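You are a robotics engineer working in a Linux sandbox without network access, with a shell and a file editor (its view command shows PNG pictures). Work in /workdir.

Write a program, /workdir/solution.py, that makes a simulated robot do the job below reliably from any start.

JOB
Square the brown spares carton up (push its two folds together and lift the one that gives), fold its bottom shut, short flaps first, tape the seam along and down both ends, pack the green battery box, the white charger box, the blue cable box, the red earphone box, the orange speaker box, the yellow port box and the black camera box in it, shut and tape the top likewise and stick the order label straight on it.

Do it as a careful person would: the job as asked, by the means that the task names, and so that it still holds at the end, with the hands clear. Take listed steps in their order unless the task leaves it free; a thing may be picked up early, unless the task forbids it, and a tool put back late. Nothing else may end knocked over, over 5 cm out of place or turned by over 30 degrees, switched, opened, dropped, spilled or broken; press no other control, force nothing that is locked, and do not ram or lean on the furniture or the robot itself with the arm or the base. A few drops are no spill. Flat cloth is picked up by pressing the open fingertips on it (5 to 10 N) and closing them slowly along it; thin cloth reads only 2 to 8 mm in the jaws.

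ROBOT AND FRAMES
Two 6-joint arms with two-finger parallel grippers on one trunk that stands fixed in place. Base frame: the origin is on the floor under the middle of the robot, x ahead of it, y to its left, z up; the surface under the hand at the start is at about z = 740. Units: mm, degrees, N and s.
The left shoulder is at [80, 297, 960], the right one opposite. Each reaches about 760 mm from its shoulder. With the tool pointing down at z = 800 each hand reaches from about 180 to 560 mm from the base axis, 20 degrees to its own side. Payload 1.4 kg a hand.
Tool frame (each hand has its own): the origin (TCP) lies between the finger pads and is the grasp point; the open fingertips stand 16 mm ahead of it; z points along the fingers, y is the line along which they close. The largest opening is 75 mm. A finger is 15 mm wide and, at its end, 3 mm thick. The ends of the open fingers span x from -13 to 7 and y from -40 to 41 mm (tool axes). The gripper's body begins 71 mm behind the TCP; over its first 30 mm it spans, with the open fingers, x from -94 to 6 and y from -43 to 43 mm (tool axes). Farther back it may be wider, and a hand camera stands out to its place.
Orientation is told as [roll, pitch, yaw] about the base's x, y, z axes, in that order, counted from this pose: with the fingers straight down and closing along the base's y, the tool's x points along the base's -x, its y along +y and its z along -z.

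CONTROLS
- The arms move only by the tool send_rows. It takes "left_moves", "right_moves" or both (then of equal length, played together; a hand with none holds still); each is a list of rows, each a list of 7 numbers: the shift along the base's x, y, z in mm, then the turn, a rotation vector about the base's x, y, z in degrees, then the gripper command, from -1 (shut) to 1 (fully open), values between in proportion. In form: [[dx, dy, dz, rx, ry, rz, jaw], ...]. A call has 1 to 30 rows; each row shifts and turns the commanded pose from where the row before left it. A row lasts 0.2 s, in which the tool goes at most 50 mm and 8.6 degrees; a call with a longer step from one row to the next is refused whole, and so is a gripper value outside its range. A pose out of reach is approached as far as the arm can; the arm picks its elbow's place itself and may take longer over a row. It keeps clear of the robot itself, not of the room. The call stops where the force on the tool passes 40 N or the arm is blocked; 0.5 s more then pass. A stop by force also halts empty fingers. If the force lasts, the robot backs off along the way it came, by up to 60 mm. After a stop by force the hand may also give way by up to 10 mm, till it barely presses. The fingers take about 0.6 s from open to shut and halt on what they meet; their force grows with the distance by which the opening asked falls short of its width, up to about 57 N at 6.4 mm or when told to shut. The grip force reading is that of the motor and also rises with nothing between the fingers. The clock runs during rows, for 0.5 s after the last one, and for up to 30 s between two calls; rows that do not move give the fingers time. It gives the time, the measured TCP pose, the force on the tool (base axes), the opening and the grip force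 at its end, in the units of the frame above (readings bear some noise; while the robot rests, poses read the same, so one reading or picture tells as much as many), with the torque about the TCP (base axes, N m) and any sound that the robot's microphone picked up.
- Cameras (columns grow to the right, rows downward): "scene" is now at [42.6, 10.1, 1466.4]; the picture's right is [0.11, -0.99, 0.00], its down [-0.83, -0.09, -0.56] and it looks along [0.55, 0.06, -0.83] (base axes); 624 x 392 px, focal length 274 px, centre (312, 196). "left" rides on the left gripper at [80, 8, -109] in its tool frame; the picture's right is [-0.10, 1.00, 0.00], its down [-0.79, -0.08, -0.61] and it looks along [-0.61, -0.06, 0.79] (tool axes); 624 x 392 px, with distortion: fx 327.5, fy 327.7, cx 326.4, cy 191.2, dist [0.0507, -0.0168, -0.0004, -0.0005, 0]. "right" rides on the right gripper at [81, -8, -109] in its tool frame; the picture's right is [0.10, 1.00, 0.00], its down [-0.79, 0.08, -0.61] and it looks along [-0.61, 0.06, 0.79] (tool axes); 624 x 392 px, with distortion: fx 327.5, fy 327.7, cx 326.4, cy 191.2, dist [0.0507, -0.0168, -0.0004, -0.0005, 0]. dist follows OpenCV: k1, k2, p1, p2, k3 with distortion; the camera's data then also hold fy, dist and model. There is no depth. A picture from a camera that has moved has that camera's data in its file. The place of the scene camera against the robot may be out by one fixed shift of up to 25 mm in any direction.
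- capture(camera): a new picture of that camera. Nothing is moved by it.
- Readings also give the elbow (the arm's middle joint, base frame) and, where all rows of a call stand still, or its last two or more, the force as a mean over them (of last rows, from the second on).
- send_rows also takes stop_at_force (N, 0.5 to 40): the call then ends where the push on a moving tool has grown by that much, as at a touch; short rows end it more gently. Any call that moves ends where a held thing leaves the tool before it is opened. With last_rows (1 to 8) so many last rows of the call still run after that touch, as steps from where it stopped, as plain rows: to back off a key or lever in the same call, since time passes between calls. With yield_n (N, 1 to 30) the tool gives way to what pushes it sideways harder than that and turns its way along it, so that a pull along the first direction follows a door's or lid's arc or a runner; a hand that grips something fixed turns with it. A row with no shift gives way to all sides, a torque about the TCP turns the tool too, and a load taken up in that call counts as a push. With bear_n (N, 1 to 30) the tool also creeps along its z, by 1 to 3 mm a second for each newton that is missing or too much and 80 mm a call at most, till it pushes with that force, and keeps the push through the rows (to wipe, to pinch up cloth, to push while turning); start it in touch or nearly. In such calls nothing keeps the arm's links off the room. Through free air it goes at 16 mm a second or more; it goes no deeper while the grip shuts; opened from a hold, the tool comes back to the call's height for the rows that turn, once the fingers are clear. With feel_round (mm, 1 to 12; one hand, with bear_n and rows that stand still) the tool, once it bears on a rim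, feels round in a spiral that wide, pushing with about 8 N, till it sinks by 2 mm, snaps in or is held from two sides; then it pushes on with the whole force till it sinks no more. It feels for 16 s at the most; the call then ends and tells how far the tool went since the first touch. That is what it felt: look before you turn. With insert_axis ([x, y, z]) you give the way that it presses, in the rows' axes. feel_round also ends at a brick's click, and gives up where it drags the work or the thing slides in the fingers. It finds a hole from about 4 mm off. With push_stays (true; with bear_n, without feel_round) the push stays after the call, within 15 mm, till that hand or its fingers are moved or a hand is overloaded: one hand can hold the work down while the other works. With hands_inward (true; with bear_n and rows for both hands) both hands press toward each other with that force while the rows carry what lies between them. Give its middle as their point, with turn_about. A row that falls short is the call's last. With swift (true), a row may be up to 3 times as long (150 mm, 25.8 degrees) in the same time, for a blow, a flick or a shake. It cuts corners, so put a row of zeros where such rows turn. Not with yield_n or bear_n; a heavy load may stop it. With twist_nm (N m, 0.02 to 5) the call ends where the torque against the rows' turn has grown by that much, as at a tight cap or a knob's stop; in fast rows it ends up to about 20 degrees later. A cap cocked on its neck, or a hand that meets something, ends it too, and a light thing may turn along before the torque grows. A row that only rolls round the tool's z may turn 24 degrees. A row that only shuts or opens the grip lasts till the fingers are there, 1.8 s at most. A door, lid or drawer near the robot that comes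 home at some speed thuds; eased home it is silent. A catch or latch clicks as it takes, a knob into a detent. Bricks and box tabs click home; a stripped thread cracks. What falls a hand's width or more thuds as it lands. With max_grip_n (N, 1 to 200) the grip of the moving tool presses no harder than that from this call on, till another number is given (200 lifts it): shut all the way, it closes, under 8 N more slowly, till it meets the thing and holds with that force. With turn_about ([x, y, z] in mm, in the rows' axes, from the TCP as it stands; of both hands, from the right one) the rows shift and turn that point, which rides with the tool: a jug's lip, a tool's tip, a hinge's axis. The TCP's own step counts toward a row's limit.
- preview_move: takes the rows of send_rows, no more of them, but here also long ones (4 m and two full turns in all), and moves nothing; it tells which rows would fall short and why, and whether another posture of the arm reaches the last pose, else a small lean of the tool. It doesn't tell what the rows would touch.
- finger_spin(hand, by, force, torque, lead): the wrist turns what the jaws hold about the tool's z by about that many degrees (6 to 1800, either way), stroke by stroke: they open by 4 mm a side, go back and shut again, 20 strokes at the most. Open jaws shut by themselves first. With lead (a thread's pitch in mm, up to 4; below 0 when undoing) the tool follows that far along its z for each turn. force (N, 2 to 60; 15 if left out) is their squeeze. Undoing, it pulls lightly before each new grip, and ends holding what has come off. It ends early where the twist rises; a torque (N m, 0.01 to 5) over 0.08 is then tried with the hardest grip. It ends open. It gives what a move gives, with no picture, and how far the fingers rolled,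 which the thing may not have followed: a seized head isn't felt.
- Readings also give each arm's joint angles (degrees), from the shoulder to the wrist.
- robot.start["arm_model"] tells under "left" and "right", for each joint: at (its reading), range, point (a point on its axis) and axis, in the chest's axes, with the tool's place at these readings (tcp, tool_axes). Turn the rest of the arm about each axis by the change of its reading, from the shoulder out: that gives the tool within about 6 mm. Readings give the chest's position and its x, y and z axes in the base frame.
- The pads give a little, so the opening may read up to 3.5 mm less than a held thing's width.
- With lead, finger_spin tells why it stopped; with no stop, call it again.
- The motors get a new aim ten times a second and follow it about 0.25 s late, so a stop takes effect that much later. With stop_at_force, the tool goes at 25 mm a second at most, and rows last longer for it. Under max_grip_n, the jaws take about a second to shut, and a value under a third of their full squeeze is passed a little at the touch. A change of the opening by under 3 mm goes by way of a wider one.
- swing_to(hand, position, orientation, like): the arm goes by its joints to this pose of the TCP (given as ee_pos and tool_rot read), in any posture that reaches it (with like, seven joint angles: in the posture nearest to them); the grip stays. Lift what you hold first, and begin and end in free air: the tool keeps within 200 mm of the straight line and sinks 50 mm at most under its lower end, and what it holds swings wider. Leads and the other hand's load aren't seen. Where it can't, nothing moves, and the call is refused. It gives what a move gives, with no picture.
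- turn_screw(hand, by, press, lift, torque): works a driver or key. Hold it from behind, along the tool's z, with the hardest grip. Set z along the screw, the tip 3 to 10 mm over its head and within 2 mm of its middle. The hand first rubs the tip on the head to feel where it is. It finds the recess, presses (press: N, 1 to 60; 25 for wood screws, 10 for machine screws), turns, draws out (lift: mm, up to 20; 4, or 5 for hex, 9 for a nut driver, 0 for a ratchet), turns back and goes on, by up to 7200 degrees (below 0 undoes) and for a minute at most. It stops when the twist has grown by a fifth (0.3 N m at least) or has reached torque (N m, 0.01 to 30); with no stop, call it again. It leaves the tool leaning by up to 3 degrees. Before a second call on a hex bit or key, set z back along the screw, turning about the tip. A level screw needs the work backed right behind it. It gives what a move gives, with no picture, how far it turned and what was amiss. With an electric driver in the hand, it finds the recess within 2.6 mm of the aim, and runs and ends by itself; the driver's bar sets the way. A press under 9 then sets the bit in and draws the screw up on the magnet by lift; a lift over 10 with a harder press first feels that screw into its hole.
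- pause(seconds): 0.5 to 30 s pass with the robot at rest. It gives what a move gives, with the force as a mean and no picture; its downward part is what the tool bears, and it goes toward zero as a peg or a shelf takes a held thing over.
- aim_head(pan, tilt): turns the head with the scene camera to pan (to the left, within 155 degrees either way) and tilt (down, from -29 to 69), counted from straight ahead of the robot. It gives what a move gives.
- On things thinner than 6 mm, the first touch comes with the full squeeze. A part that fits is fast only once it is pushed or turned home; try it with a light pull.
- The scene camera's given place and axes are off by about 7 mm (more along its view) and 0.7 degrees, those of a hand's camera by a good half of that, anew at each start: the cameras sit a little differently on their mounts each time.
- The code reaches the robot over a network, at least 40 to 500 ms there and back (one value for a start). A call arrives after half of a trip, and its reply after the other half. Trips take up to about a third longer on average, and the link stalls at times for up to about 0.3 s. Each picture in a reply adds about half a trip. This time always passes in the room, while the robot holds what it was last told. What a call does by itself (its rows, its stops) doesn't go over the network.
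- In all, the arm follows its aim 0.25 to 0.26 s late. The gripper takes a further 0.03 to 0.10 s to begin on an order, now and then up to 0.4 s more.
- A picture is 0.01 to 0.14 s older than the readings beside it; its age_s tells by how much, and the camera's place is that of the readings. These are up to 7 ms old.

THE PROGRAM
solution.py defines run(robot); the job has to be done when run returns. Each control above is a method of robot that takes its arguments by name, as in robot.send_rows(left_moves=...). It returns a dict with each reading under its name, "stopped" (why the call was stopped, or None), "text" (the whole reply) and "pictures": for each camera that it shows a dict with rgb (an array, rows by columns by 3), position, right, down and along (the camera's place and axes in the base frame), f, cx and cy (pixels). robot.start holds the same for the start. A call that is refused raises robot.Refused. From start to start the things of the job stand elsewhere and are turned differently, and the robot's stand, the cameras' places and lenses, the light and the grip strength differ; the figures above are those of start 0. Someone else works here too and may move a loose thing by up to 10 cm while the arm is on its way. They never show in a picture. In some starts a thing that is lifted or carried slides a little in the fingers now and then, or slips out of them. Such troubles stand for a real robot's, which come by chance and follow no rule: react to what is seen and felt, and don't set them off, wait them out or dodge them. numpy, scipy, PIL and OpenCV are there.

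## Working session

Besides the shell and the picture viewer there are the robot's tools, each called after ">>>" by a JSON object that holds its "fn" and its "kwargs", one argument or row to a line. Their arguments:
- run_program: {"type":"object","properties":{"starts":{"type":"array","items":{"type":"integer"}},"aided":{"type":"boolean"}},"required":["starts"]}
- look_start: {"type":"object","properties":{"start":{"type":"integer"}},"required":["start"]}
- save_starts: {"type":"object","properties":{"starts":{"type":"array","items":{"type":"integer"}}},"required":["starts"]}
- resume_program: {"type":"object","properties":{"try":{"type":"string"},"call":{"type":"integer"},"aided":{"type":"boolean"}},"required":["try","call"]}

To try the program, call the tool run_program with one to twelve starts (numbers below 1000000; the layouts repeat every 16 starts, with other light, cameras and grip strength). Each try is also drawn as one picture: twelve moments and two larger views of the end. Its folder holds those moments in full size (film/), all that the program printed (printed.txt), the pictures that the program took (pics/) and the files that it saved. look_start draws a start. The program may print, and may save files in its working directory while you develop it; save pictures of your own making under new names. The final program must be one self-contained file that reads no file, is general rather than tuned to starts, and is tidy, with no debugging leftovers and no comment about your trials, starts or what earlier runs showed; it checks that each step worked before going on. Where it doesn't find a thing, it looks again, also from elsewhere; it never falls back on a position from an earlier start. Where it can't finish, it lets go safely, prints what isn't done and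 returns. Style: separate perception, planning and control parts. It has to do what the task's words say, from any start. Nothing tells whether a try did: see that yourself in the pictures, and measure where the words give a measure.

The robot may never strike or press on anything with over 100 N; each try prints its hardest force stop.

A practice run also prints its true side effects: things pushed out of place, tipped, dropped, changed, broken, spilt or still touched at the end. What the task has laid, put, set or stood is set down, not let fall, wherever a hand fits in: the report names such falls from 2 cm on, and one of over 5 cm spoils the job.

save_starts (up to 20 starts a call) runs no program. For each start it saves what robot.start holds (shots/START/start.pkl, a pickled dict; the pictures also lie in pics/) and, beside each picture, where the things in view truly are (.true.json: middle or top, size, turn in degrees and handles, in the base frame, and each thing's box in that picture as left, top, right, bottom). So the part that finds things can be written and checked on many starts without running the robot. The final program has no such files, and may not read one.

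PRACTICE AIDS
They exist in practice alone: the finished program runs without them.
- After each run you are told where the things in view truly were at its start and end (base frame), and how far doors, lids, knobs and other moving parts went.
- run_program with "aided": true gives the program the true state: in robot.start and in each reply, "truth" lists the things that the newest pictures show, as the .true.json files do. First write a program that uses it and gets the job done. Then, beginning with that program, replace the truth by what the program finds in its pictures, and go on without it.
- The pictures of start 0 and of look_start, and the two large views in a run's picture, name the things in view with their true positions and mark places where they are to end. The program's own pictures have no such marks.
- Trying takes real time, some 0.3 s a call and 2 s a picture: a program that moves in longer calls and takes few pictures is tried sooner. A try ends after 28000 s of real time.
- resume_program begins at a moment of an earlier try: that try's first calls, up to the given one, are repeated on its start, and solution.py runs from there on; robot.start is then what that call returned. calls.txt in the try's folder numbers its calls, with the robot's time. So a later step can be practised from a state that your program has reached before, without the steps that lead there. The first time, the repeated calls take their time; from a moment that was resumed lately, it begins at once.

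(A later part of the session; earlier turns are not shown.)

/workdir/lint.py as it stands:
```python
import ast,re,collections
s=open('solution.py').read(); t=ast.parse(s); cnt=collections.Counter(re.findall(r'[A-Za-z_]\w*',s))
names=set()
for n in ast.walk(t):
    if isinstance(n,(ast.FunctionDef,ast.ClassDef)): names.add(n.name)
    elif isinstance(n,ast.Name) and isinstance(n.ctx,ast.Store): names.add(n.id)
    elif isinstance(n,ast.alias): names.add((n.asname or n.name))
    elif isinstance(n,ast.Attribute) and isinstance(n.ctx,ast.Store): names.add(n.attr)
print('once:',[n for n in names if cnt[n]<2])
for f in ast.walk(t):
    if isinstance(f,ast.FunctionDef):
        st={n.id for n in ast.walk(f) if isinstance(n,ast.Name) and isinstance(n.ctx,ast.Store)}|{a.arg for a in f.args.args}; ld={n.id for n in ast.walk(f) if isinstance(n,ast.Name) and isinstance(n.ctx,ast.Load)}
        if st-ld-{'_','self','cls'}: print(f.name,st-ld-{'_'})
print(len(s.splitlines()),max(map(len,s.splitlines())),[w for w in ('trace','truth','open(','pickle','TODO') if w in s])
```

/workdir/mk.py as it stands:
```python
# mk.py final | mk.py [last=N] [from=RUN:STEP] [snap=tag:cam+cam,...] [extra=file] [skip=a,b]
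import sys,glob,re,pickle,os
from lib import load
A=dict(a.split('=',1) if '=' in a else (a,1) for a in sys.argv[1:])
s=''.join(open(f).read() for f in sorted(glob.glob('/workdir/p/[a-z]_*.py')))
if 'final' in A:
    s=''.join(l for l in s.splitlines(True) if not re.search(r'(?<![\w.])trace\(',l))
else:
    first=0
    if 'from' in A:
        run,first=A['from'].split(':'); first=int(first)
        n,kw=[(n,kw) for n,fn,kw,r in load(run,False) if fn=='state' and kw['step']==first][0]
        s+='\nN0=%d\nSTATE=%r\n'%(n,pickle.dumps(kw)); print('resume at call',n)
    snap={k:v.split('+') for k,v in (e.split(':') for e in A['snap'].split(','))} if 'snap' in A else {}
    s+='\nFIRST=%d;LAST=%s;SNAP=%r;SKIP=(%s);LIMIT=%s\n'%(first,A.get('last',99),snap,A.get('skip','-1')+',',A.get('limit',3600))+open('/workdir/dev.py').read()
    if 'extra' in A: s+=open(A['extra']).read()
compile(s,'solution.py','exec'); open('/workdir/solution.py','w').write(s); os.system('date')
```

```bash
cd /workdir; for f in $(grep -l "left the tool" runs/0[3-8]*/trace.txt); do awk '/ == /{st=$5" "$6" "$7" "$8} {if($3!="!!" && $3!="failed" && $3!="choose") last=$3} /failed.*left the tool/{print st, "| after", last}' $f; done | sed 's/(real//; s/pack the [a-z]* box/pack/' | sort | uniq -c; ls -d runs/0[6-8]*/trace.txt | wc -l; sed -n '/    def pack(self/,/    # ---- /p' p/i_job.py | head -70; sed -n '/^def find_box(/,/^def find_near_box/p' p/e_find.py; grep -A3 "SIZES = " p/c_things.py
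```

```text
      7 clear the place of | after took
      1 lay the tape gun | after took
      3 pack | after check
      7 pack | after took
      2 put the tape gun | after took
      2 shut and tape the | after stroke
      8 shut and tape the | after took
110
    def pack(self, name):
        """Put a box into the carton.  It is in once the jaws have held it all the way to its place there."""
        if name not in self.world.boxes and self.has_fallen_in(name):
            return
        for _ in range(6):
            chosen = self.take_box(name, self.planner.packing)
            if chosen or not (self.shift(self.box(name), [], self.planner) or self.unblock(self.box(name))):
                break
        if chosen is None:
            raise Failed(f"the {name} box cannot be taken as it lies")
        hand, _, place, way = chosen
        self.check_carton()
        self.put(hand, way)
        self.world.packed[name] = place.at(self.world.carton.lid.inv() @ place.pose)
        trace("stowed", self.world.packed[name].pose.p, place)

    def has_fallen_in(self, name):
        """Look for a box that is lost, in the carton and on the table.  Returns whether it is in the carton."""
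        lid = self.world.carton.lid
        expected = Box(name, lid.shifted(-UP * 80))
        self.go_alone("left", self.planner.view_from("left", expected.pose.p, 370, UP, 0))
        score, box = find_packed(self.look("left"), lid, expected, self.world.packed.values())
        trace("packed", (score, box), lid.inv()(box.pose.p))
        if score < 0.65:
            try:
                self.seek_boxes([name])
                return False
            except Failed:
                if score < 0.2:
                    raise
        self.world.packed[name] = box.at(lid.inv() @ box.pose)
        return True

    def unblock(self, box):
        """Move one of the boxes that lie in front of or beside a box.  Returns whether there was any way to."""
        zones = [self.planner.lane(box), Block(box.pose, box.size + 70)]
        others = [other for other in self.world.boxes.values() if other is not box and Solids(zones).clearance(other.balls) < 0]
        return any(self.shift(other, zones, self.planner) for other in sorted(others, key=lambda other: other.pose.p[0]))

    def label(self):
        self.move_gun(self.gun_parking, lambda gun: self.planner.label_moves()[1] > 3)
        if self.labelling is None or self.stuck_label() is None:
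            self.bring_label()
        spot, _, dab = self.labelling
        self.press_label(partial(dab, self.world.carton.lid @ spot))
        stuck = self.stuck_label()
        if stuck is None or abs(wrap(stuck.yaw - self.world.carton.lid.yaw, 180)) > 8:
            raise Failed("the label does not lie straight on the carton")

    def stuck_label(self):
        """Where the label lies on the carton, or None."""
        cameras, place = self.see_carton(), self.world.carton.lid @ self.labelling[0]
        return next(filter(None, (find_label(camera, place, 40, range(-30, 31, 3)) for camera in cameras)), None)

    def bring_label(self):
        world, carton = self.world, self.world.carton
        seen = find_label(self.look_closely("right", world.feeder.p, 300), world.feeder, 110, range(-30, 31, 3))
        world.feeder = seen or self.seek_label()
        self.labelling, rating = self.planner.label_moves()
        spot, hold, dab = self.labelling
        trace("label", spot.p, hold.args, dab.args, rating)
        if rating < -3:
            raise Failed("the label cannot be brought to the carton")
        self.take_label(partial(hold, world.feeder))
        scene = self.look("scene")
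        if has_moved(scene, carton):
            world.carton = find_carton([scene], [carton], 120) or carton
        self.lay_label(partial(hold, world.carton.lid @ spot), partial(dab, world.carton.lid @ spot))

    def take_label(self, hold):
def find_box(camera, box, reach):
    """A box that lies within reach of where it is thought to be.  Returns a score (1 at best) and the box in its place."""
    def parts(pose):
        return [box.at(pose).corners]
    seen, pose = like_box(camera, box), box.pose
    if reach > 40:
        pose = search(camera, seen, parts, pose, reach, range(0, 180, 30), 4)[1]
    turned, unturned = (search(camera, seen, parts, Pose(pose.p, box.pose.R), 10 if reach > 40 else reach, turns, 1.5)
                        for turns in (range(15, 170, 5), range(-10, 15, 5)))
    score, pose = turned if turned[0] > unturned[0] + 0.03 * (reach <= 40) else unturned
    x, _ = fit([camera], lambda _: seen, lambda x: parts(pose.moved(*x)), (3, 3, 4), (4, 3, 2))
    return score, box.at(pose.moved(*x))


def find_near_box(camera, world, box, reach):
    SIZES = {"green": (72, 54, 18), "white": (62, 46, 34), "blue": (76, 40, 24), "red": (58, 52, 28),
             "orange": (56, 44, 26), "yellow": (52, 42, 20), "black": (48, 38, 22)}

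    def __init__(self, name, pose, size=None):
```

```bash
cd /workdir; for f in $(grep -l "left the tool" runs/0[3-8]*/trace.txt); do awk -v f=$f '{if($3!="!!" && $3!="failed" && $3!="choose") {last=$3; l4=$4}} /failed.*left the tool/{if(last=="stroke") print f,$1,l4}' $f; done; tail -n 3 runs/072_start76/printed.txt | cut -c1-150; sed -n '/    def tape_seam(self/,/    def pack(self/p' p/i_job.py | head -48
```

```text
runs/072_start76/trace.txt #479 down
runs/079_start84/trace.txt #184 down
Drawing back, as stopped in row 3 (right hand): the held thing left the tool; the commanded pose is now the measured one.
Not done: stick the label on.
#572 1211s end real 1031 cpu 21
    def tape_seam(self, grasp, lid, steady):
        """With the flaps held by the tape, take the left hand aside, and roll along the seam and on over the near end."""
        hold = self.arms["left"].aim
        aside = [hold.pushing(-UP * 3), hold.shifted(lid.R @ (-5, 0, 12)), hold.shifted(lid.R @ (-20, 80, 20)),
                 steady().shifted(lid.R @ (-40, 40, 25)), steady().shifted(UP * 12)]
        trace("stroke", lid, "on")
        self.rig.move(speed=100, left=aside)
        self.rig.move(speed=40, left=[steady(2), steady(6), steady(10)])
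        self.roll(60, right=stroke(grasp, self.as_felt(lid), TAPE_ALONG))
        trace("stroke", lid, "along")
        self.tape_near_end(grasp, self.as_felt(lid), steady)
        self.rig.move(speed=80, left=[steady(), *aside[:2:-1]])

    def as_felt(self, lid):
        """A lid at the height at which the gun's roller rests on it."""
        return lid.shifted(UP * np.clip(lid.inv()(self.arms["right"].point)[2] - Gun.ROLLER_RADIUS, -8, 3))

    def tape_near_end(self, grasp, lid, steady):
        """Feel for the lid's near edge with the roller, roll down the wall against the left hand's hold, and cut."""
        self.roll(30, right=stroke(grasp, lid, TAPE_OUT), left=steady(14))
        for _ in range(3):
            trace("stroke", lid, "out")
            if self.arms["right"].miss[2] < 8:
                break
            lid = lid @ Pose((-6, 0, -2))
            self.roll(30, right=stroke(grasp, lid, TAPE_OUT[-1:]))
        self.rig.move(speed=32, right=stroke(grasp, lid, TAPE_IN), left=[steady(14, -push) for push in (1, 2, 3)])
        trace("stroke", lid, "down")
        for aim in stroke(grasp, lid, TAPE_CUT):
            if "snap" in self.rig.listen():
                break
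            self.rig.move(turn=15, right=aim)
        self.rig.move(speed=50, right=stroke(grasp, lid, TAPE_LEAVE), left=steady(14))

    def roll(self, speed, **ways):
        """A move during which the tape has to stay whole.  Returns what is heard."""
        self.rig.move(speed=speed, **ways)
        heard = self.rig.listen()
        if "snap" in heard:
            raise Failed("the tape has torn")
        return heard

    # ---- packing and labelling

    def pack(self, name):
```

```bash
cd /workdir && ls && wc -l p/*.py && ls runs | tail -5
```

```text
__pycache__
a1.py
a2.py
a3.py
a4.py
a5.py
a6.py
a7.py
a8.py
a9.py
an1.py
an2.py
b1.py
b10.py
b11.py
b2.py
b3.py
b4.py
b5.py
b6.py
b7.py
b8.py
b9.py
bl.txt
blk.pkl
blk.py
blk2.pkl
blk2.py
c1.py
c2.py
c3.py
c4.py
c5.py
c6.py
c7.py
cache
coll.py
crop.py
d1.py
dev.py
e1.py
ed.py
ends.py
fake.out
fake.py
final_v1.py
final_v2.py
fitkin.py
g1.py
g2.py
g3.py
g4.py
g5.py
g6.py
g7.py
g8.py
gr.py
label.pkl
layouts.pkl
lb.py
lib.py
lint.py
mk.py
mk.sh
mkx.py
mont.py
near.py
o0.txt
o1.txt
off.py
p
p_v1
p_v2
p_v3
p_v4
p_v5
pics
pk.py
plib.py
post.py
post2.py
raw.py
rt.py
rt2.py
runs
sh.py
shots
sol_074.py
sol_079.py
solution.py
sq.sh
src
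st.py
start0
sv.py
t.sh
tb.pkl
tips.py
top.py
tr.py
ts.sh
v.py
w36.py
w37.py
w38.py
w39.py
w40.py
w41.py
w42.py
w43.py
w44.py
w45.py
w46.py
w47.py
w48.py
w49.py
w50.py
w51.py
w52.py
w53.py
w54.py
w55.py
w56.py
w57.py
white.pkl
why.py
x1.py
x2.py
x3.py
x4.py
x_a.png
x_sq.py
xc.py
xr.py
xs.py
xs2.py
   180 p/a_geometry.py
   201 p/b_robot.py
   228 p/c_things.py
   278 p/d_see.py
   294 p/e_find.py
   238 p/f_moves.py
   539 p/g_plan.py
   200 p/h_control.py
   857 p/i_job.py
  3015 total
086_start7
087_start23
087_start26
087_start27
088_start26
```

```bash
cd /workdir && timeout 100 python3 mk.py final; timeout 100 python3 lint.py; wc solution.py; grep -n "truth\|trace\|open(" solution.py | head
```

```text
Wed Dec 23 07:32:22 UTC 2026
once: ['__call__', '__matmul__']
rim_points {'camera'}
2969 148 ['trace']
  2969  18427 151586 solution.py
126:        trace = np.trace(other.R @ self.R.T)
127:        return np.linalg.norm(other.p - self.p), math.degrees(math.acos(min(1.0, max(-1.0, (trace - 1) / 2))))
```

```bash
cd /workdir && cp solution.py final_v3.py && rm -rf p_v6 && cp -r p p_v6
```

```text
(no output)
```

>>> {"fn": "run_program", "kwargs": {
  "starts": [236,237,238,239,240,241,242,243,244,245,246,247]
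}}

```text
start 236: the program ran to its end; ended at 1020 s after 497 calls; force stops 0; side effects: none; picture: runs/089_start236/film.png
truly, at the start (base frame, mm): brown spares carton middle [411.0, -13.0, 742.0], turned -88.0 degrees; green battery box middle [467.0, 193.0, 749.0], turned -117.0 degrees; brown spares carton inside top [367.0, -15.0, 828.0], turned -88.0 degrees; white charger box middle [581.0, 145.0, 757.0], turned 12.0 degrees; blue cable box middle [591.0, 327.0, 752.0], turned -174.0 degrees; red earphone box middle [292.0, 251.0, 754.0], turned -63.0 degrees; orange speaker box middle [272.0, 159.0, 753.0], turned -174.0 degrees; yellow port box middle [288.0, -342.0, 750.0], turned -72.0 degrees; black camera box middle [381.0, 210.0, 751.0], turned -159.0 degrees; order label middle [641.0, -430.0, 815.0], turned -135.0 degrees; brown spares carton back bottom flap middle [324.0, -186.0, 752.0], turned to 0.0 degrees (shut 90.0, open 0.0); brown spares carton front bottom flap middle [318.0, -16.0, 742.0], turned to 0.0 degrees (shut 90.0, open 0.0); brown spares carton left bottom flap middle [320.0, 19.0, 749.0], turned to 0.0 degrees (shut 90.0, open 0.0); brown spares carton back wall middle [418.0, -183.0, 752.0], turned to 178.0 degrees (shut 90.0, open 0.0); brown spares carton left wall middle [410.0, 22.0, 749.0], turned to 2.0 degrees (shut 90.0, open 0.0); brown spares carton back top flap middle [512.0, -179.0, 752.0], turned to 0.0 degrees (shut 90.0, open 0.0)
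truly, at the end (base frame, mm): brown spares carton middle [452.0, 60.0, 792.0], turned -27.0 degrees; order label middle [411.0, -67.0, 845.0], turned -117.0 degrees; brown spares carton back top flap middle [396.0, -58.0, 843.0], turned to 90.2 degrees (shut 90.0, open 0.0); brown spares carton left top flap middle [345.0, 19.0, 839.0], turned to 89.9 degrees (shut 90.0, open 0.0); brown spares carton back wall middle [377.0, -96.0, 792.0], turned to 91.4 degrees (shut 90.0, open 0.0); red tape gun middle [402.0, -412.0, 769.0], turned 5.0 degrees; brown spares carton left wall middle [306.0, 37.0, 792.0], turned to 88.6 degrees (shut 90.0, open 0.0); brown spares carton front top flap middle [433.0, 22.0, 843.0], turned to 90.2 degrees (shut 90.0, open 0.0); brown spares carton right top flap middle [484.0, -55.0, 839.0], turned to 89.9 degrees (shut 90.0, open 0.0); brown spares carton back bottom flap middle [396.0, -58.0, 742.0], turned to 90.0 degrees (shut 90.0, open 0.0)
truly, parts that move: brown spares carton back bottom flap turns from 90 (shut) to 0 (open) degrees: 0 at the start, 0 to 90.3 on the way, 90 at the end; brown spares carton front bottom flap turns from 90 (shut) to 0 (open) degrees: 0 at the start, -0.6 to 90.3 on the way, 90 at the end; brown spares carton left bottom flap turns from 90 (shut) to 0 (open) degrees: 0 at the start, 0 to 148.3 on the way, 89.7 at the end; brown spares carton back wall turns from 90 (shut) to 0 (open) degrees: 178 at the start, 45 to 178 on the way, 91.4 at the end; brown spares carton left wall turns from 90 (shut) to 0 (open) degrees: 2 at the start, 2 to 135 on the way, 88.6 at the end; brown spares carton back top flap turns from 90 (shut) to 0 (open) degrees: 0 at the start, -1 to 90.3 on the way, 90.2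 at the end; brown spares carton left top flap turns from 90 (shut) to 0 (open) degrees: 0 at the start, 0 to 145.8 on the way, 89.9 at the end; brown spares carton front top flap turns from 90 (shut) to 0 (open) degrees: 0 at the start, 0 to 90.3 on the way, 90.2 at the end
The order is packed, taped and labelled.

start 237: the program ran to its end; ended at 1007 s after 502 calls; force stops 0; side effects: none; picture: runs/089_start237/film.png
truly, at the start (base frame, mm): brown spares carton middle [485.0, -22.0, 742.0], turned -97.0 degrees; green battery box middle [647.0, 178.0, 749.0], turned -165.0 degrees; brown spares carton inside top [441.0, -17.0, 828.0], turned -97.0 degrees; white charger box middle [418.0, 159.0, 757.0], turned -19.0 degrees; blue cable box middle [641.0, -160.0, 752.0], turned 147.0 degrees; red earphone box middle [543.0, 206.0, 754.0], turned 25.0 degrees; orange speaker box middle [556.0, 314.0, 753.0], turned 155.0 degrees; yellow port box middle [393.0, -358.0, 750.0], turned -76.0 degrees; black camera box middle [362.0, 262.0, 751.0], turned -11.0 degrees; order label middle [749.0, -395.0, 815.0], turned -138.0 degrees; brown spares carton left bottom flap middle [400.0, 23.0, 749.0], turned to 0.0 degrees (shut 90.0, open 0.0); brown spares carton front bottom flap middle [392.0, -11.0, 742.0], turned to 0.0 degrees (shut 90.0, open 0.0); brown spares carton left wall middle [489.0, 13.0, 749.0], turned to 2.0 degrees (shut 90.0, open 0.0); brown spares carton back bottom flap middle [372.0, -180.0, 752.0], turned to 0.0 degrees (shut 90.0, open 0.0); brown spares carton back wall middle [465.0, -191.0, 752.0], turned to 178.0 degrees (shut 90.0, open 0.0); brown spares carton left top flap middle [579.0, 2.0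, 749.0], turned to 0.0 degrees (shut 90.0, open 0.0)
truly, at the end (base frame, mm): brown spares carton middle [479.0, 58.0, 792.0], turned -31.0 degrees; order label middle [430.0, -62.0, 845.0], turned -122.0 degrees; brown spares carton back top flap middle [415.0, -56.0, 843.0], turned to 90.3 degrees (shut 90.0, open 0.0); brown spares carton back wall middle [393.0, -93.0, 792.0], turned to 91.4 degrees (shut 90.0, open 0.0); brown spares carton left top flap middle [369.0, 24.0, 839.0], turned to 90.0 degrees (shut 90.0, open 0.0); brown spares carton left wall middle [332.0, 45.0, 792.0], turned to 88.6 degrees (shut 90.0, open 0.0); brown spares carton front top flap middle [457.0, 21.0, 843.0], turned to 90.2 degrees (shut 90.0, open 0.0); brown spares carton right top flap middle [503.0, -59.0, 839.0], turned to 90.1 degrees (shut 90.0, open 0.0); red tape gun middle [496.0, -410.0, 769.0], turned 5.0 degrees
truly, parts that move: brown spares carton left bottom flap turns from 90 (shut) to 0 (open) degrees: 0 at the start, 0 to 148.4 on the way, 89.7 at the end; brown spares carton front bottom flap turns from 90 (shut) to 0 (open) degrees: 0 at the start, -0.8 to 90.3 on the way, 90 at the end; brown spares carton left wall turns from 90 (shut) to 0 (open) degrees: 2 at the start, 2 to 135 on the way, 88.6 at the end; brown spares carton back bottom flap turns from 90 (shut) to 0 (open) degrees: 0 at the start, 0 to 90.3 on the way, 90 at the end; brown spares carton back wall turns from 90 (shut) to 0 (open) degrees: 178 at the start, 45 to 178 on the way, 91.4 at the end; brown spares carton left top flap turns from 90 (shut) to 0 (open) degrees: 0 at the start, 0 to 141.3 on the way, 90 at the end; brown spares carton front top flap turns from 90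 (shut) to 0 (open) degrees: 0 at the start, 0 to 90.3 on the way, 90.2 at the end; brown spares carton back top flap turns from 90 (shut) to 0 (open) degrees: 0 at the start, -1.5 to 90.3 on the way, 90.3 at the end
Drawing back, as stopped in row 7 (left hand): the arm was blocked (hand on something outside); the commanded pose is now the measured one.
The order is packed, taped and labelled.

start 238: the program ran to its end; ended at 1326 s after 560 calls; force stops 0; side effects: none; picture: runs/089_start238/film.png
truly, at the start (base frame, mm): brown spares carton middle [384.0, 27.0, 742.0], turned -89.0 degrees; green battery box middle [382.0, 243.0, 749.0], turned -172.0 degrees; brown spares carton inside top [339.0, 26.0, 828.0], turned -89.0 degrees; white charger box middle [529.0, 246.0, 757.0], turned -84.0 degrees; blue cable box middle [591.0, 34.0, 752.0], turned 92.0 degrees; red earphone box middle [274.0, 233.0, 754.0], turned -178.0 degrees; orange speaker box middle [591.0, 138.0, 753.0], turned 133.0 degrees; yellow port box middle [309.0, -320.0, 750.0], turned -91.0 degrees; black camera box middle [527.0, 343.0, 751.0], turned 163.0 degrees; order label middle [663.0, -357.0, 815.0], turned -122.0 degrees; brown spares carton back bottom flap middle [294.0, -145.0, 752.0], turned to 0.0 degrees (shut 90.0, open 0.0); brown spares carton back wall middle [387.0, -143.0, 752.0], turned to 178.0 degrees (shut 90.0, open 0.0); brown spares carton left wall middle [383.0, 62.0, 749.0], turned to 2.0 degrees (shut 90.0, open 0.0); brown spares carton left bottom flap middle [293.0, 60.0, 749.0], turned to 0.0 degrees (shut 90.0, open 0.0); brown spares carton front bottom flap middle [290.0, 25.0, 742.0], turned to 0.0 degrees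 (shut 90.0, open 0.0); brown spares carton left top flap middle [473.0, 64.0, 749.0], turned to 0.0 degrees (shut 90.0, open 0.0)
truly, at the end (base frame, mm): brown spares carton middle [457.0, 60.0, 792.0], turned -28.0 degrees; order label middle [415.0, -65.0, 845.0], turned -118.0 degrees; brown spares carton back top flap middle [400.0, -57.0, 843.0], turned to 90.3 degrees (shut 90.0, open 0.0); red tape gun middle [403.0, -361.0, 769.0], turned 5.0 degrees; brown spares carton back wall middle [379.0, -95.0, 792.0], turned to 91.4 degrees (shut 90.0, open 0.0); brown spares carton left top flap middle [349.0, 20.0, 839.0], turned to 90.0 degrees (shut 90.0, open 0.0); brown spares carton left wall middle [311.0, 39.0, 792.0], turned to 88.6 degrees (shut 90.0, open 0.0); brown spares carton front top flap middle [437.0, 22.0, 843.0], turned to 90.2 degrees (shut 90.0, open 0.0); brown spares carton right top flap middle [487.0, -55.0, 839.0], turned to 90.0 degrees (shut 90.0, open 0.0)
truly, parts that move: brown spares carton back bottom flap turns from 90 (shut) to 0 (open) degrees: 0 at the start, 0 to 90.3 on the way, 90 at the end; brown spares carton back wall turns from 90 (shut) to 0 (open) degrees: 178 at the start, 45 to 178 on the way, 91.4 at the end; brown spares carton left wall turns from 90 (shut) to 0 (open) degrees: 2 at the start, 2 to 135 on the way, 88.6 at the end; brown spares carton left bottom flap turns from 90 (shut) to 0 (open) degrees: 0 at the start, 0 to 147.7 on the way, 89.7 at the end; brown spares carton front bottom flap turns from 90 (shut) to 0 (open) degrees: 0 at the start, -0.1 to 90.3 on the way, 90 at the end; brown spares carton left top flap turns from 90 (shut) to 0 (open) degrees: 0 at the start, -1.8 to 145.9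 on the way, 90 at the end; brown spares carton back top flap turns from 90 (shut) to 0 (open) degrees: 0 at the start, -0.8 to 90.3 on the way, 90.3 at the end; brown spares carton front top flap turns from 90 (shut) to 0 (open) degrees: 0 at the start, 0 to 90.3 on the way, 90.2 at the end
Drawing back, as the fingers have slipped off the carton's folds.
The order is packed, taped and labelled.

start 239: the program ran to its end; ended at 1052 s after 497 calls; force stops 0; side effects: none; picture: runs/089_start239/film.png
truly, at the start (base frame, mm): brown spares carton middle [442.0, 14.0, 742.0], turned -76.0 degrees; green battery box middle [480.0, 229.0, 749.0], turned -152.0 degrees; brown spares carton inside top [398.0, 3.0, 828.0], turned -76.0 degrees; white charger box middle [363.0, 198.0, 757.0], turned -40.0 degrees; blue cable box middle [599.0, 231.0, 752.0], turned -86.0 degrees; red earphone box middle [333.0, 285.0, 754.0], turned -99.0 degrees; orange speaker box middle [536.0, 362.0, 753.0], turned -75.0 degrees; yellow port box middle [345.0, -327.0, 750.0], turned -100.0 degrees; black camera box middle [421.0, 325.0, 751.0], turned 45.0 degrees; brown spares carton front bottom flap middle [351.0, -9.0, 742.0], turned to 0.0 degrees (shut 90.0, open 0.0); brown spares carton back bottom flap middle [393.0, -174.0, 752.0], turned to 0.0 degrees (shut 90.0, open 0.0); brown spares carton left bottom flap middle [346.0, 26.0, 749.0], turned to 0.0 degrees (shut 90.0, open 0.0); brown spares carton back wall middle [484.0, -151.0, 752.0], turned to 178.0 degrees (shut 90.0, open 0.0); brown spares carton left wall middle [433.0, 48.0, 749.0], turned to 2.0 degrees (shut 90.0, open 0.0); open hand-over box middle [560.0, 550.0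, 782.0], turned 0.0 degrees; brown spares carton left top flap middle [520.0, 70.0, 749.0], turned to 0.0 degrees (shut 90.0, open 0.0)
truly, at the end (base frame, mm): brown spares carton middle [468.0, 57.0, 792.0], turned -29.0 degrees; order label middle [425.0, -73.0, 845.0], turned -120.0 degrees; brown spares carton back top flap middle [408.0, -59.0, 843.0], turned to 90.2 degrees (shut 90.0, open 0.0); brown spares carton back wall middle [387.0, -97.0, 792.0], turned to 91.4 degrees (shut 90.0, open 0.0); brown spares carton left top flap middle [359.0, 19.0, 839.0], turned to 90.0 degrees (shut 90.0, open 0.0); red tape gun middle [448.0, -356.0, 769.0], turned 5.0 degrees; brown spares carton left wall middle [321.0, 39.0, 792.0], turned to 88.6 degrees (shut 90.0, open 0.0); brown spares carton right top flap middle [496.0, -59.0, 839.0], turned to 90.0 degrees (shut 90.0, open 0.0); brown spares carton front top flap middle [447.0, 19.0, 843.0], turned to 90.2 degrees (shut 90.0, open 0.0)
truly, parts that move: brown spares carton front bottom flap turns from 90 (shut) to 0 (open) degrees: 0 at the start, -0.4 to 90.3 on the way, 90 at the end; brown spares carton back bottom flap turns from 90 (shut) to 0 (open) degrees: 0 at the start, 0 to 90.3 on the way, 90 at the end; brown spares carton left bottom flap turns from 90 (shut) to 0 (open) degrees: 0 at the start, 0 to 147.7 on the way, 89.7 at the end; brown spares carton back wall turns from 90 (shut) to 0 (open) degrees: 178 at the start, 45 to 178 on the way, 91.4 at the end; brown spares carton left wall turns from 90 (shut) to 0 (open) degrees: 2 at the start, 2 to 135 on the way, 88.6 at the end; brown spares carton left top flap turns from 90 (shut) to 0 (open) degrees: 0 at the start, -6.9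 to 145.8 on the way, 90 at the end; brown spares carton front top flap turns from 90 (shut) to 0 (open) degrees: 0 at the start, 0 to 90.3 on the way, 90.2 at the end; brown spares carton back top flap turns from 90 (shut) to 0 (open) degrees: 0 at the start, -1.2 to 90.3 on the way, 90.2 at the end
Drawing back, as stopped in row 5 (left hand): the held thing left the tool; the commanded pose is now the measured one.
The order is packed, taped and labelled.

start 240: the program ran to its end; ended at 1179 s after 493 calls; force stops 0; side effects: none; picture: runs/089_start240/film.png
truly, at the start (base frame, mm): brown spares carton middle [473.0, 75.0, 742.0], turned -93.0 degrees; green battery box middle [448.0, 280.0, 749.0], turned 18.0 degrees; brown spares carton inside top [428.0, 78.0, 828.0], turned -93.0 degrees; white charger box middle [670.0, 267.0, 757.0], turned -80.0 degrees; blue cable box middle [664.0, 361.0, 752.0], turned 154.0 degrees; red earphone box middle [353.0, 334.0, 754.0], turned -74.0 degrees; orange speaker box middle [561.0, 253.0, 753.0], turned -110.0 degrees; yellow port box middle [396.0, -295.0, 750.0], turned -60.0 degrees; black camera box middle [667.0, 99.0, 751.0], turned -27.0 degrees; order label middle [728.0, -385.0, 815.0], turned -133.0 degrees; brown spares carton left bottom flap middle [385.0, 115.0, 749.0], turned to 0.0 degrees (shut 90.0, open 0.0); brown spares carton back bottom flap middle [370.0, -89.0, 752.0], turned to 0.0 degrees (shut 90.0, open 0.0); brown spares carton front bottom flap middle [379.0, 80.0, 742.0], turned to 0.0 degrees (shut 90.0, open 0.0); brown spares carton left wall middle [475.0, 111.0, 749.0], turned to 2.0 degrees (shut 90.0, open 0.0); brown spares carton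 back wall middle [464.0, -94.0, 752.0], turned to 178.0 degrees (shut 90.0, open 0.0); brown spares carton left top flap middle [564.0, 106.0, 749.0], turned to 0.0 degrees (shut 90.0, open 0.0)
truly, at the end (base frame, mm): brown spares carton middle [476.0, 59.0, 792.0], turned -30.0 degrees; order label middle [429.0, -60.0, 845.0], turned -120.0 degrees; brown spares carton back top flap middle [413.0, -56.0, 843.0], turned to 90.2 degrees (shut 90.0, open 0.0); brown spares carton back wall middle [391.0, -93.0, 792.0], turned to 91.3 degrees (shut 90.0, open 0.0); brown spares carton left top flap middle [366.0, 23.0, 839.0], turned to 90.0 degrees (shut 90.0, open 0.0); brown spares carton left wall middle [328.0, 44.0, 792.0], turned to 88.7 degrees (shut 90.0, open 0.0); brown spares carton front top flap middle [454.0, 21.0, 843.0], turned to 90.2 degrees (shut 90.0, open 0.0); brown spares carton right top flap middle [501.0, -58.0, 839.0], turned to 90.0 degrees (shut 90.0, open 0.0); red tape gun middle [500.0, -356.0, 769.0], turned 5.0 degrees
truly, parts that move: brown spares carton left bottom flap turns from 90 (shut) to 0 (open) degrees: 0 at the start, 0 to 145 on the way, 89.7 at the end; brown spares carton back bottom flap turns from 90 (shut) to 0 (open) degrees: 0 at the start, 0 to 90.3 on the way, 90 at the end; brown spares carton front bottom flap turns from 90 (shut) to 0 (open) degrees: 0 at the start, -0.4 to 90.3 on the way, 90 at the end; brown spares carton left wall turns from 90 (shut) to 0 (open) degrees: 2 at the start, 2 to 135 on the way, 88.7 at the end; brown spares carton back wall turns from 90 (shut) to 0 (open) degrees: 178 at the start, 45 to 178 on the way, 91.3 at the end; brown spares carton left top flap turns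 from 90 (shut) to 0 (open) degrees: 0 at the start, -2.5 to 145.9 on the way, 90 at the end; brown spares carton front top flap turns from 90 (shut) to 0 (open) degrees: 0 at the start, 0 to 90.3 on the way, 90.2 at the end; brown spares carton back top flap turns from 90 (shut) to 0 (open) degrees: 0 at the start, -1.6 to 90.3 on the way, 90.2 at the end
The order is packed, taped and labelled.

start 241: the program ran to its end; ended at 1167 s after 549 calls; force stops 0; side effects: none; picture: runs/089_start241/film.png
truly, at the start (base frame, mm): brown spares carton middle [481.0, -13.0, 742.0], turned -78.0 degrees; green battery box middle [421.0, 178.0, 749.0], turned -148.0 degrees; brown spares carton inside top [437.0, -22.0, 828.0], turned -78.0 degrees; white charger box middle [668.0, 93.0, 757.0], turned -106.0 degrees; blue cable box middle [521.0, 216.0, 752.0], turned -36.0 degrees; red earphone box middle [330.0, 151.0, 754.0], turned 172.0 degrees; orange speaker box middle [680.0, 304.0, 753.0], turned 73.0 degrees; yellow port box middle [378.0, -378.0, 750.0], turned -55.0 degrees; black camera box middle [624.0, 223.0, 751.0], turned -133.0 degrees; order label middle [728.0, -431.0, 815.0], turned -120.0 degrees; brown spares carton back bottom flap middle [425.0, -199.0, 752.0], turned to 0.0 degrees (shut 90.0, open 0.0); brown spares carton front bottom flap middle [389.0, -33.0, 742.0], turned to 0.0 degrees (shut 90.0, open 0.0); brown spares carton left bottom flap middle [385.0, 3.0, 749.0], turned to 0.0 degrees (shut 90.0, open 0.0); brown spares carton back wall middle [517.0, -179.0, 752.0], turned to 178.0 degrees (shut 90.0, open 0.0); brown spares carton left wall middle [473.0, 22.0, 749.0], turned to 2.0 degrees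 (shut 90.0, open 0.0); brown spares carton back top flap middle [608.0, -159.0, 752.0], turned to 0.0 degrees (shut 90.0, open 0.0)
truly, at the end (base frame, mm): brown spares carton middle [478.0, 50.0, 792.0], turned -31.0 degrees; order label middle [428.0, -71.0, 845.0], turned -121.0 degrees; brown spares carton back top flap middle [414.0, -64.0, 843.0], turned to 90.2 degrees (shut 90.0, open 0.0); brown spares carton back wall middle [391.0, -101.0, 792.0], turned to 91.4 degrees (shut 90.0, open 0.0); brown spares carton left top flap middle [368.0, 16.0, 839.0], turned to 89.9 degrees (shut 90.0, open 0.0); brown spares carton left wall middle [330.0, 37.0, 792.0], turned to 88.6 degrees (shut 90.0, open 0.0); brown spares carton right top flap middle [501.0, -67.0, 839.0], turned to 89.9 degrees (shut 90.0, open 0.0); brown spares carton front top flap middle [455.0, 13.0, 843.0], turned to 90.2 degrees (shut 90.0, open 0.0); red tape gun middle [499.0, -409.0, 769.0], turned 5.0 degrees
truly, parts that move: brown spares carton back bottom flap turns from 90 (shut) to 0 (open) degrees: 0 at the start, 0 to 90.3 on the way, 90 at the end; brown spares carton front bottom flap turns from 90 (shut) to 0 (open) degrees: 0 at the start, -0.4 to 90.3 on the way, 90 at the end; brown spares carton left bottom flap turns from 90 (shut) to 0 (open) degrees: 0 at the start, 0 to 149.7 on the way, 89.7 at the end; brown spares carton back wall turns from 90 (shut) to 0 (open) degrees: 178 at the start, 45 to 178 on the way, 91.4 at the end; brown spares carton left wall turns from 90 (shut) to 0 (open) degrees: 2 at the start, 2 to 135 on the way, 88.6 at the end; brown spares carton back top flap turns from 90 (shut) to 0 (open) degrees: 0 at the start, -1.1 to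 90.3 on the way, 90.2 at the end; brown spares carton left top flap turns from 90 (shut) to 0 (open) degrees: 0 at the start, -0.6 to 145.9 on the way, 89.9 at the end; brown spares carton front top flap turns from 90 (shut) to 0 (open) degrees: 0 at the start, 0 to 90.3 on the way, 90.2 at the end
The order is packed, taped and labelled.

start 242: the program ran to its end; ended at 1189 s after 536 calls; force stops 0; side effects: none; picture: runs/089_start242/film.png
truly, at the start (base frame, mm): brown spares carton middle [448.0, 99.0, 742.0], turned -99.0 degrees; green battery box middle [677.0, -11.0, 749.0], turned 13.0 degrees; brown spares carton inside top [404.0, 106.0, 828.0], turned -99.0 degrees; white charger box middle [407.0, 331.0, 757.0], turned -91.0 degrees; blue cable box middle [658.0, 340.0, 752.0], turned 179.0 degrees; red earphone box middle [370.0, 406.0, 754.0], turned 90.0 degrees; orange speaker box middle [528.0, 292.0, 753.0], turned 143.0 degrees; yellow port box middle [375.0, -242.0, 750.0], turned -109.0 degrees; black camera box middle [571.0, 376.0, 751.0], turned -139.0 degrees; order label middle [737.0, -326.0, 815.0], turned -131.0 degrees; brown spares carton back bottom flap middle [329.0, -55.0, 752.0], turned to 0.0 degrees (shut 90.0, open 0.0); brown spares carton back wall middle [422.0, -69.0, 752.0], turned to 178.0 degrees (shut 90.0, open 0.0); brown spares carton front bottom flap middle [355.0, 113.0, 742.0], turned to 0.0 degrees (shut 90.0, open 0.0); brown spares carton left bottom flap middle [364.0, 148.0, 749.0], turned to 0.0 degrees (shut 90.0, open 0.0); brown spares carton back top flap middle [515.0, -83.0, 752.0], turned to 0.0 degrees (shut 90.0, open 0.0); brown spares carton left wall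 middle [453.0, 134.0, 749.0], turned to 2.0 degrees (shut 90.0, open 0.0)
truly, at the end (base frame, mm): brown spares carton middle [481.0, 98.0, 792.0], turned -31.0 degrees; order label middle [434.0, -19.0, 845.0], turned -121.0 degrees; brown spares carton left top flap middle [370.0, 65.0, 839.0], turned to 90.0 degrees (shut 90.0, open 0.0); brown spares carton left wall middle [333.0, 86.0, 792.0], turned to 88.6 degrees (shut 90.0, open 0.0); brown spares carton front top flap middle [458.0, 61.0, 843.0], turned to 90.2 degrees (shut 90.0, open 0.0); brown spares carton back top flap middle [416.0, -15.0, 843.0], turned to 90.2 degrees (shut 90.0, open 0.0); brown spares carton back wall middle [393.0, -52.0, 792.0], turned to 91.4 degrees (shut 90.0, open 0.0); red tape gun middle [497.0, -303.0, 769.0], turned 5.0 degrees; brown spares carton left bottom flap middle [370.0, 65.0, 745.0], turned to 89.7 degrees (shut 90.0, open 0.0); brown spares carton right top flap middle [504.0, -19.0, 839.0], turned to 90.0 degrees (shut 90.0, open 0.0)
truly, parts that move: brown spares carton back bottom flap turns from 90 (shut) to 0 (open) degrees: 0 at the start, -1.5 to 90.3 on the way, 90 at the end; brown spares carton back wall turns from 90 (shut) to 0 (open) degrees: 178 at the start, 45 to 178 on the way, 91.4 at the end; brown spares carton front bottom flap turns from 90 (shut) to 0 (open) degrees: 0 at the start, -1.5 to 90.3 on the way, 90 at the end; brown spares carton left bottom flap turns from 90 (shut) to 0 (open) degrees: 0 at the start, 0 to 148.3 on the way, 89.7 at the end; brown spares carton back top flap turns from 90 (shut) to 0 (open) degrees: 0 at the start, -1.3 to 90.3 on the way, 90.2 at the end; brown spares carton left wall turns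 from 90 (shut) to 0 (open) degrees: 2 at the start, 2 to 135 on the way, 88.6 at the end; brown spares carton left top flap turns from 90 (shut) to 0 (open) degrees: 0 at the start, -1.5 to 145.9 on the way, 90 at the end; brown spares carton front top flap turns from 90 (shut) to 0 (open) degrees: 0 at the start, 0 to 90.3 on the way, 90.2 at the end
Drawing back, as the right hand has missed its grasp.
The order is packed, taped and labelled.

start 243: the program ran to its end; ended at 1174 s after 544 calls; force stops 0; side effects: none; picture: runs/089_start243/film.png
truly, at the start (base frame, mm): brown spares carton middle [438.0, -83.0, 742.0], turned -75.0 degrees; green battery box middle [665.0, 106.0, 749.0], turned -22.0 degrees; brown spares carton inside top [395.0, -95.0, 828.0], turned -75.0 degrees; white charger box middle [424.0, 133.0, 757.0], turned -151.0 degrees; blue cable box middle [422.0, 255.0, 752.0], turned 6.0 degrees; red earphone box middle [501.0, 237.0, 754.0], turned 18.0 degrees; orange speaker box middle [559.0, 123.0, 753.0], turned 28.0 degrees; yellow port box middle [307.0, -421.0, 750.0], turned -62.0 degrees; black camera box middle [314.0, 229.0, 751.0], turned 8.0 degrees; order label middle [682.0, -482.0, 815.0], turned -143.0 degrees; brown spares carton left bottom flap middle [342.0, -72.0, 749.0], turned to 0.0 degrees (shut 90.0, open 0.0); brown spares carton front bottom flap middle [347.0, -107.0, 742.0], turned to 0.0 degrees (shut 90.0, open 0.0); brown spares carton left wall middle [429.0, -49.0, 749.0], turned to 2.0 degrees (shut 90.0, open 0.0); brown spares carton back bottom flap middle [391.0, -272.0, 752.0], turned to 0.0 degrees (shut 90.0, open 0.0); brown spares carton back wall middle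 [482.0, -247.0, 752.0], turned to 178.0 degrees (shut 90.0, open 0.0); brown spares carton left top flap middle [516.0, -26.0, 749.0], turned to 0.0 degrees (shut 90.0, open 0.0)
truly, at the end (base frame, mm): brown spares carton middle [452.0, 67.0, 792.0], turned -27.0 degrees; order label middle [413.0, -52.0, 845.0], turned -116.0 degrees; red tape gun middle [447.0, -457.0, 769.0], turned 4.0 degrees; brown spares carton left top flap middle [345.0, 25.0, 839.0], turned to 89.9 degrees (shut 90.0, open 0.0); brown spares carton left wall middle [306.0, 44.0, 792.0], turned to 88.6 degrees (shut 90.0, open 0.0); brown spares carton back wall middle [377.0, -90.0, 792.0], turned to 91.4 degrees (shut 90.0, open 0.0); brown spares carton front top flap middle [433.0, 28.0, 843.0], turned to 90.2 degrees (shut 90.0, open 0.0); brown spares carton back top flap middle [397.0, -51.0, 843.0], turned to 90.2 degrees (shut 90.0, open 0.0)
truly, parts that move: brown spares carton left bottom flap turns from 90 (shut) to 0 (open) degrees: 0 at the start, 0 to 146.2 on the way, 89.7 at the end; brown spares carton front bottom flap turns from 90 (shut) to 0 (open) degrees: 0 at the start, -0.9 to 90.3 on the way, 90 at the end; brown spares carton left wall turns from 90 (shut) to 0 (open) degrees: 2 at the start, 2 to 135 on the way, 88.6 at the end; brown spares carton back bottom flap turns from 90 (shut) to 0 (open) degrees: 0 at the start, 0 to 90.3 on the way, 90 at the end; brown spares carton back wall turns from 90 (shut) to 0 (open) degrees: 178 at the start, 45 to 178 on the way, 91.4 at the end; brown spares carton left top flap turns from 90 (shut) to 0 (open) degrees: 0 at the start, -1.5 to 145.9 on the way, 89.9 at the end; brown spares carton front top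 flap turns from 90 (shut) to 0 (open) degrees: 0 at the start, 0 to 90.3 on the way, 90.2 at the end; brown spares carton back top flap turns from 90 (shut) to 0 (open) degrees: 0 at the start, -1.3 to 90.3 on the way, 90.2 at the end
The order is packed, taped and labelled.

start 244: the program ran to its end; ended at 1009 s after 505 calls; force stops 0; side effects: none; picture: runs/089_start244/film.png
truly, at the start (base frame, mm): brown spares carton middle [420.0, -19.0, 742.0], turned -111.0 degrees; green battery box middle [414.0, 179.0, 749.0], turned -13.0 degrees; brown spares carton inside top [378.0, -3.0, 828.0], turned -111.0 degrees; white charger box middle [275.0, 161.0, 757.0], turned 94.0 degrees; blue cable box middle [539.0, 227.0, 752.0], turned 122.0 degrees; red earphone box middle [274.0, 308.0, 754.0], turned -176.0 degrees; orange speaker box middle [556.0, 314.0, 753.0], turned 78.0 degrees; yellow port box middle [325.0, -331.0, 750.0], turned -60.0 degrees; black camera box middle [428.0, 282.0, 751.0], turned 16.0 degrees; order label middle [635.0, -394.0, 815.0], turned -132.0 degrees; brown spares carton back bottom flap middle [272.0, -145.0, 752.0], turned to 0.0 degrees (shut 90.0, open 0.0); brown spares carton back wall middle [360.0, -178.0, 752.0], turned to 178.0 degrees (shut 90.0, open 0.0); brown spares carton front bottom flap middle [332.0, 14.0, 742.0], turned to 0.0 degrees (shut 90.0, open 0.0); brown spares carton left bottom flap middle [348.0, 46.0, 749.0], turned to 0.0 degrees (shut 90.0, open 0.0); brown spares carton left wall middle [432.0, 14.0, 749.0], turned to 2.0 degrees (shut 90.0, open 0.0); brown spares carton back top flap middle [448.0, -211.0, 752.0], turned to 0.0 degrees (shut 90.0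, open 0.0)
truly, at the end (base frame, mm): brown spares carton middle [457.0, 47.0, 792.0], turned -41.0 degrees; order label middle [406.0, -80.0, 845.0], turned -130.0 degrees; brown spares carton back top flap middle [374.0, -54.0, 843.0], turned to 90.2 degrees (shut 90.0, open 0.0); brown spares carton left top flap middle [343.0, 33.0, 839.0], turned to 89.9 degrees (shut 90.0, open 0.0); brown spares carton back wall middle [346.0, -86.0, 792.0], turned to 91.3 degrees (shut 90.0, open 0.0); red tape gun middle [397.0, -405.0, 769.0], turned 6.0 degrees; brown spares carton left wall middle [310.0, 60.0, 792.0], turned to 88.7 degrees (shut 90.0, open 0.0); brown spares carton right top flap middle [460.0, -72.0, 839.0], turned to 89.9 degrees (shut 90.0, open 0.0); brown spares carton front top flap middle [429.0, 14.0, 843.0], turned to 90.2 degrees (shut 90.0, open 0.0); brown spares carton right wall middle [493.0, -100.0, 792.0], turned to 88.7 degrees (shut 90.0, open 0.0); brown spares carton left bottom flap middle [343.0, 33.0, 745.0], turned to 89.7 degrees (shut 90.0, open 0.0)
truly, parts that move: brown spares carton back bottom flap turns from 90 (shut) to 0 (open) degrees: 0 at the start, 0 to 90.3 on the way, 90 at the end; brown spares carton back wall turns from 90 (shut) to 0 (open) degrees: 178 at the start, 45 to 178 on the way, 91.3 at the end; brown spares carton front bottom flap turns from 90 (shut) to 0 (open) degrees: 0 at the start, -0.7 to 90.3 on the way, 90 at the end; brown spares carton left bottom flap turns from 90 (shut) to 0 (open) degrees: 0 at the start, 0 to 146.5 on the way, 89.7 at the end; brown spares carton left wall turns from 90 (shut) to 0 (open) degrees: 2 at the start, 2 to 135 on the way, 88.7 at the end; brown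 spares carton back top flap turns from 90 (shut) to 0 (open) degrees: 0 at the start, -1.7 to 90.3 on the way, 90.2 at the end; brown spares carton left top flap turns from 90 (shut) to 0 (open) degrees: 0 at the start, -1.8 to 145.8 on the way, 89.9 at the end; brown spares carton front top flap turns from 90 (shut) to 0 (open) degrees: 0 at the start, 0 to 90.3 on the way, 90.2 at the end
Drawing back, as stopped in row 1 (right hand): the held thing left the tool; the commanded pose is now the measured one.
The order is packed, taped and labelled.

start 245: the program ran to its end; ended at 1159 s after 561 calls; force stops 0; side effects: none; picture: runs/089_start245/film.png
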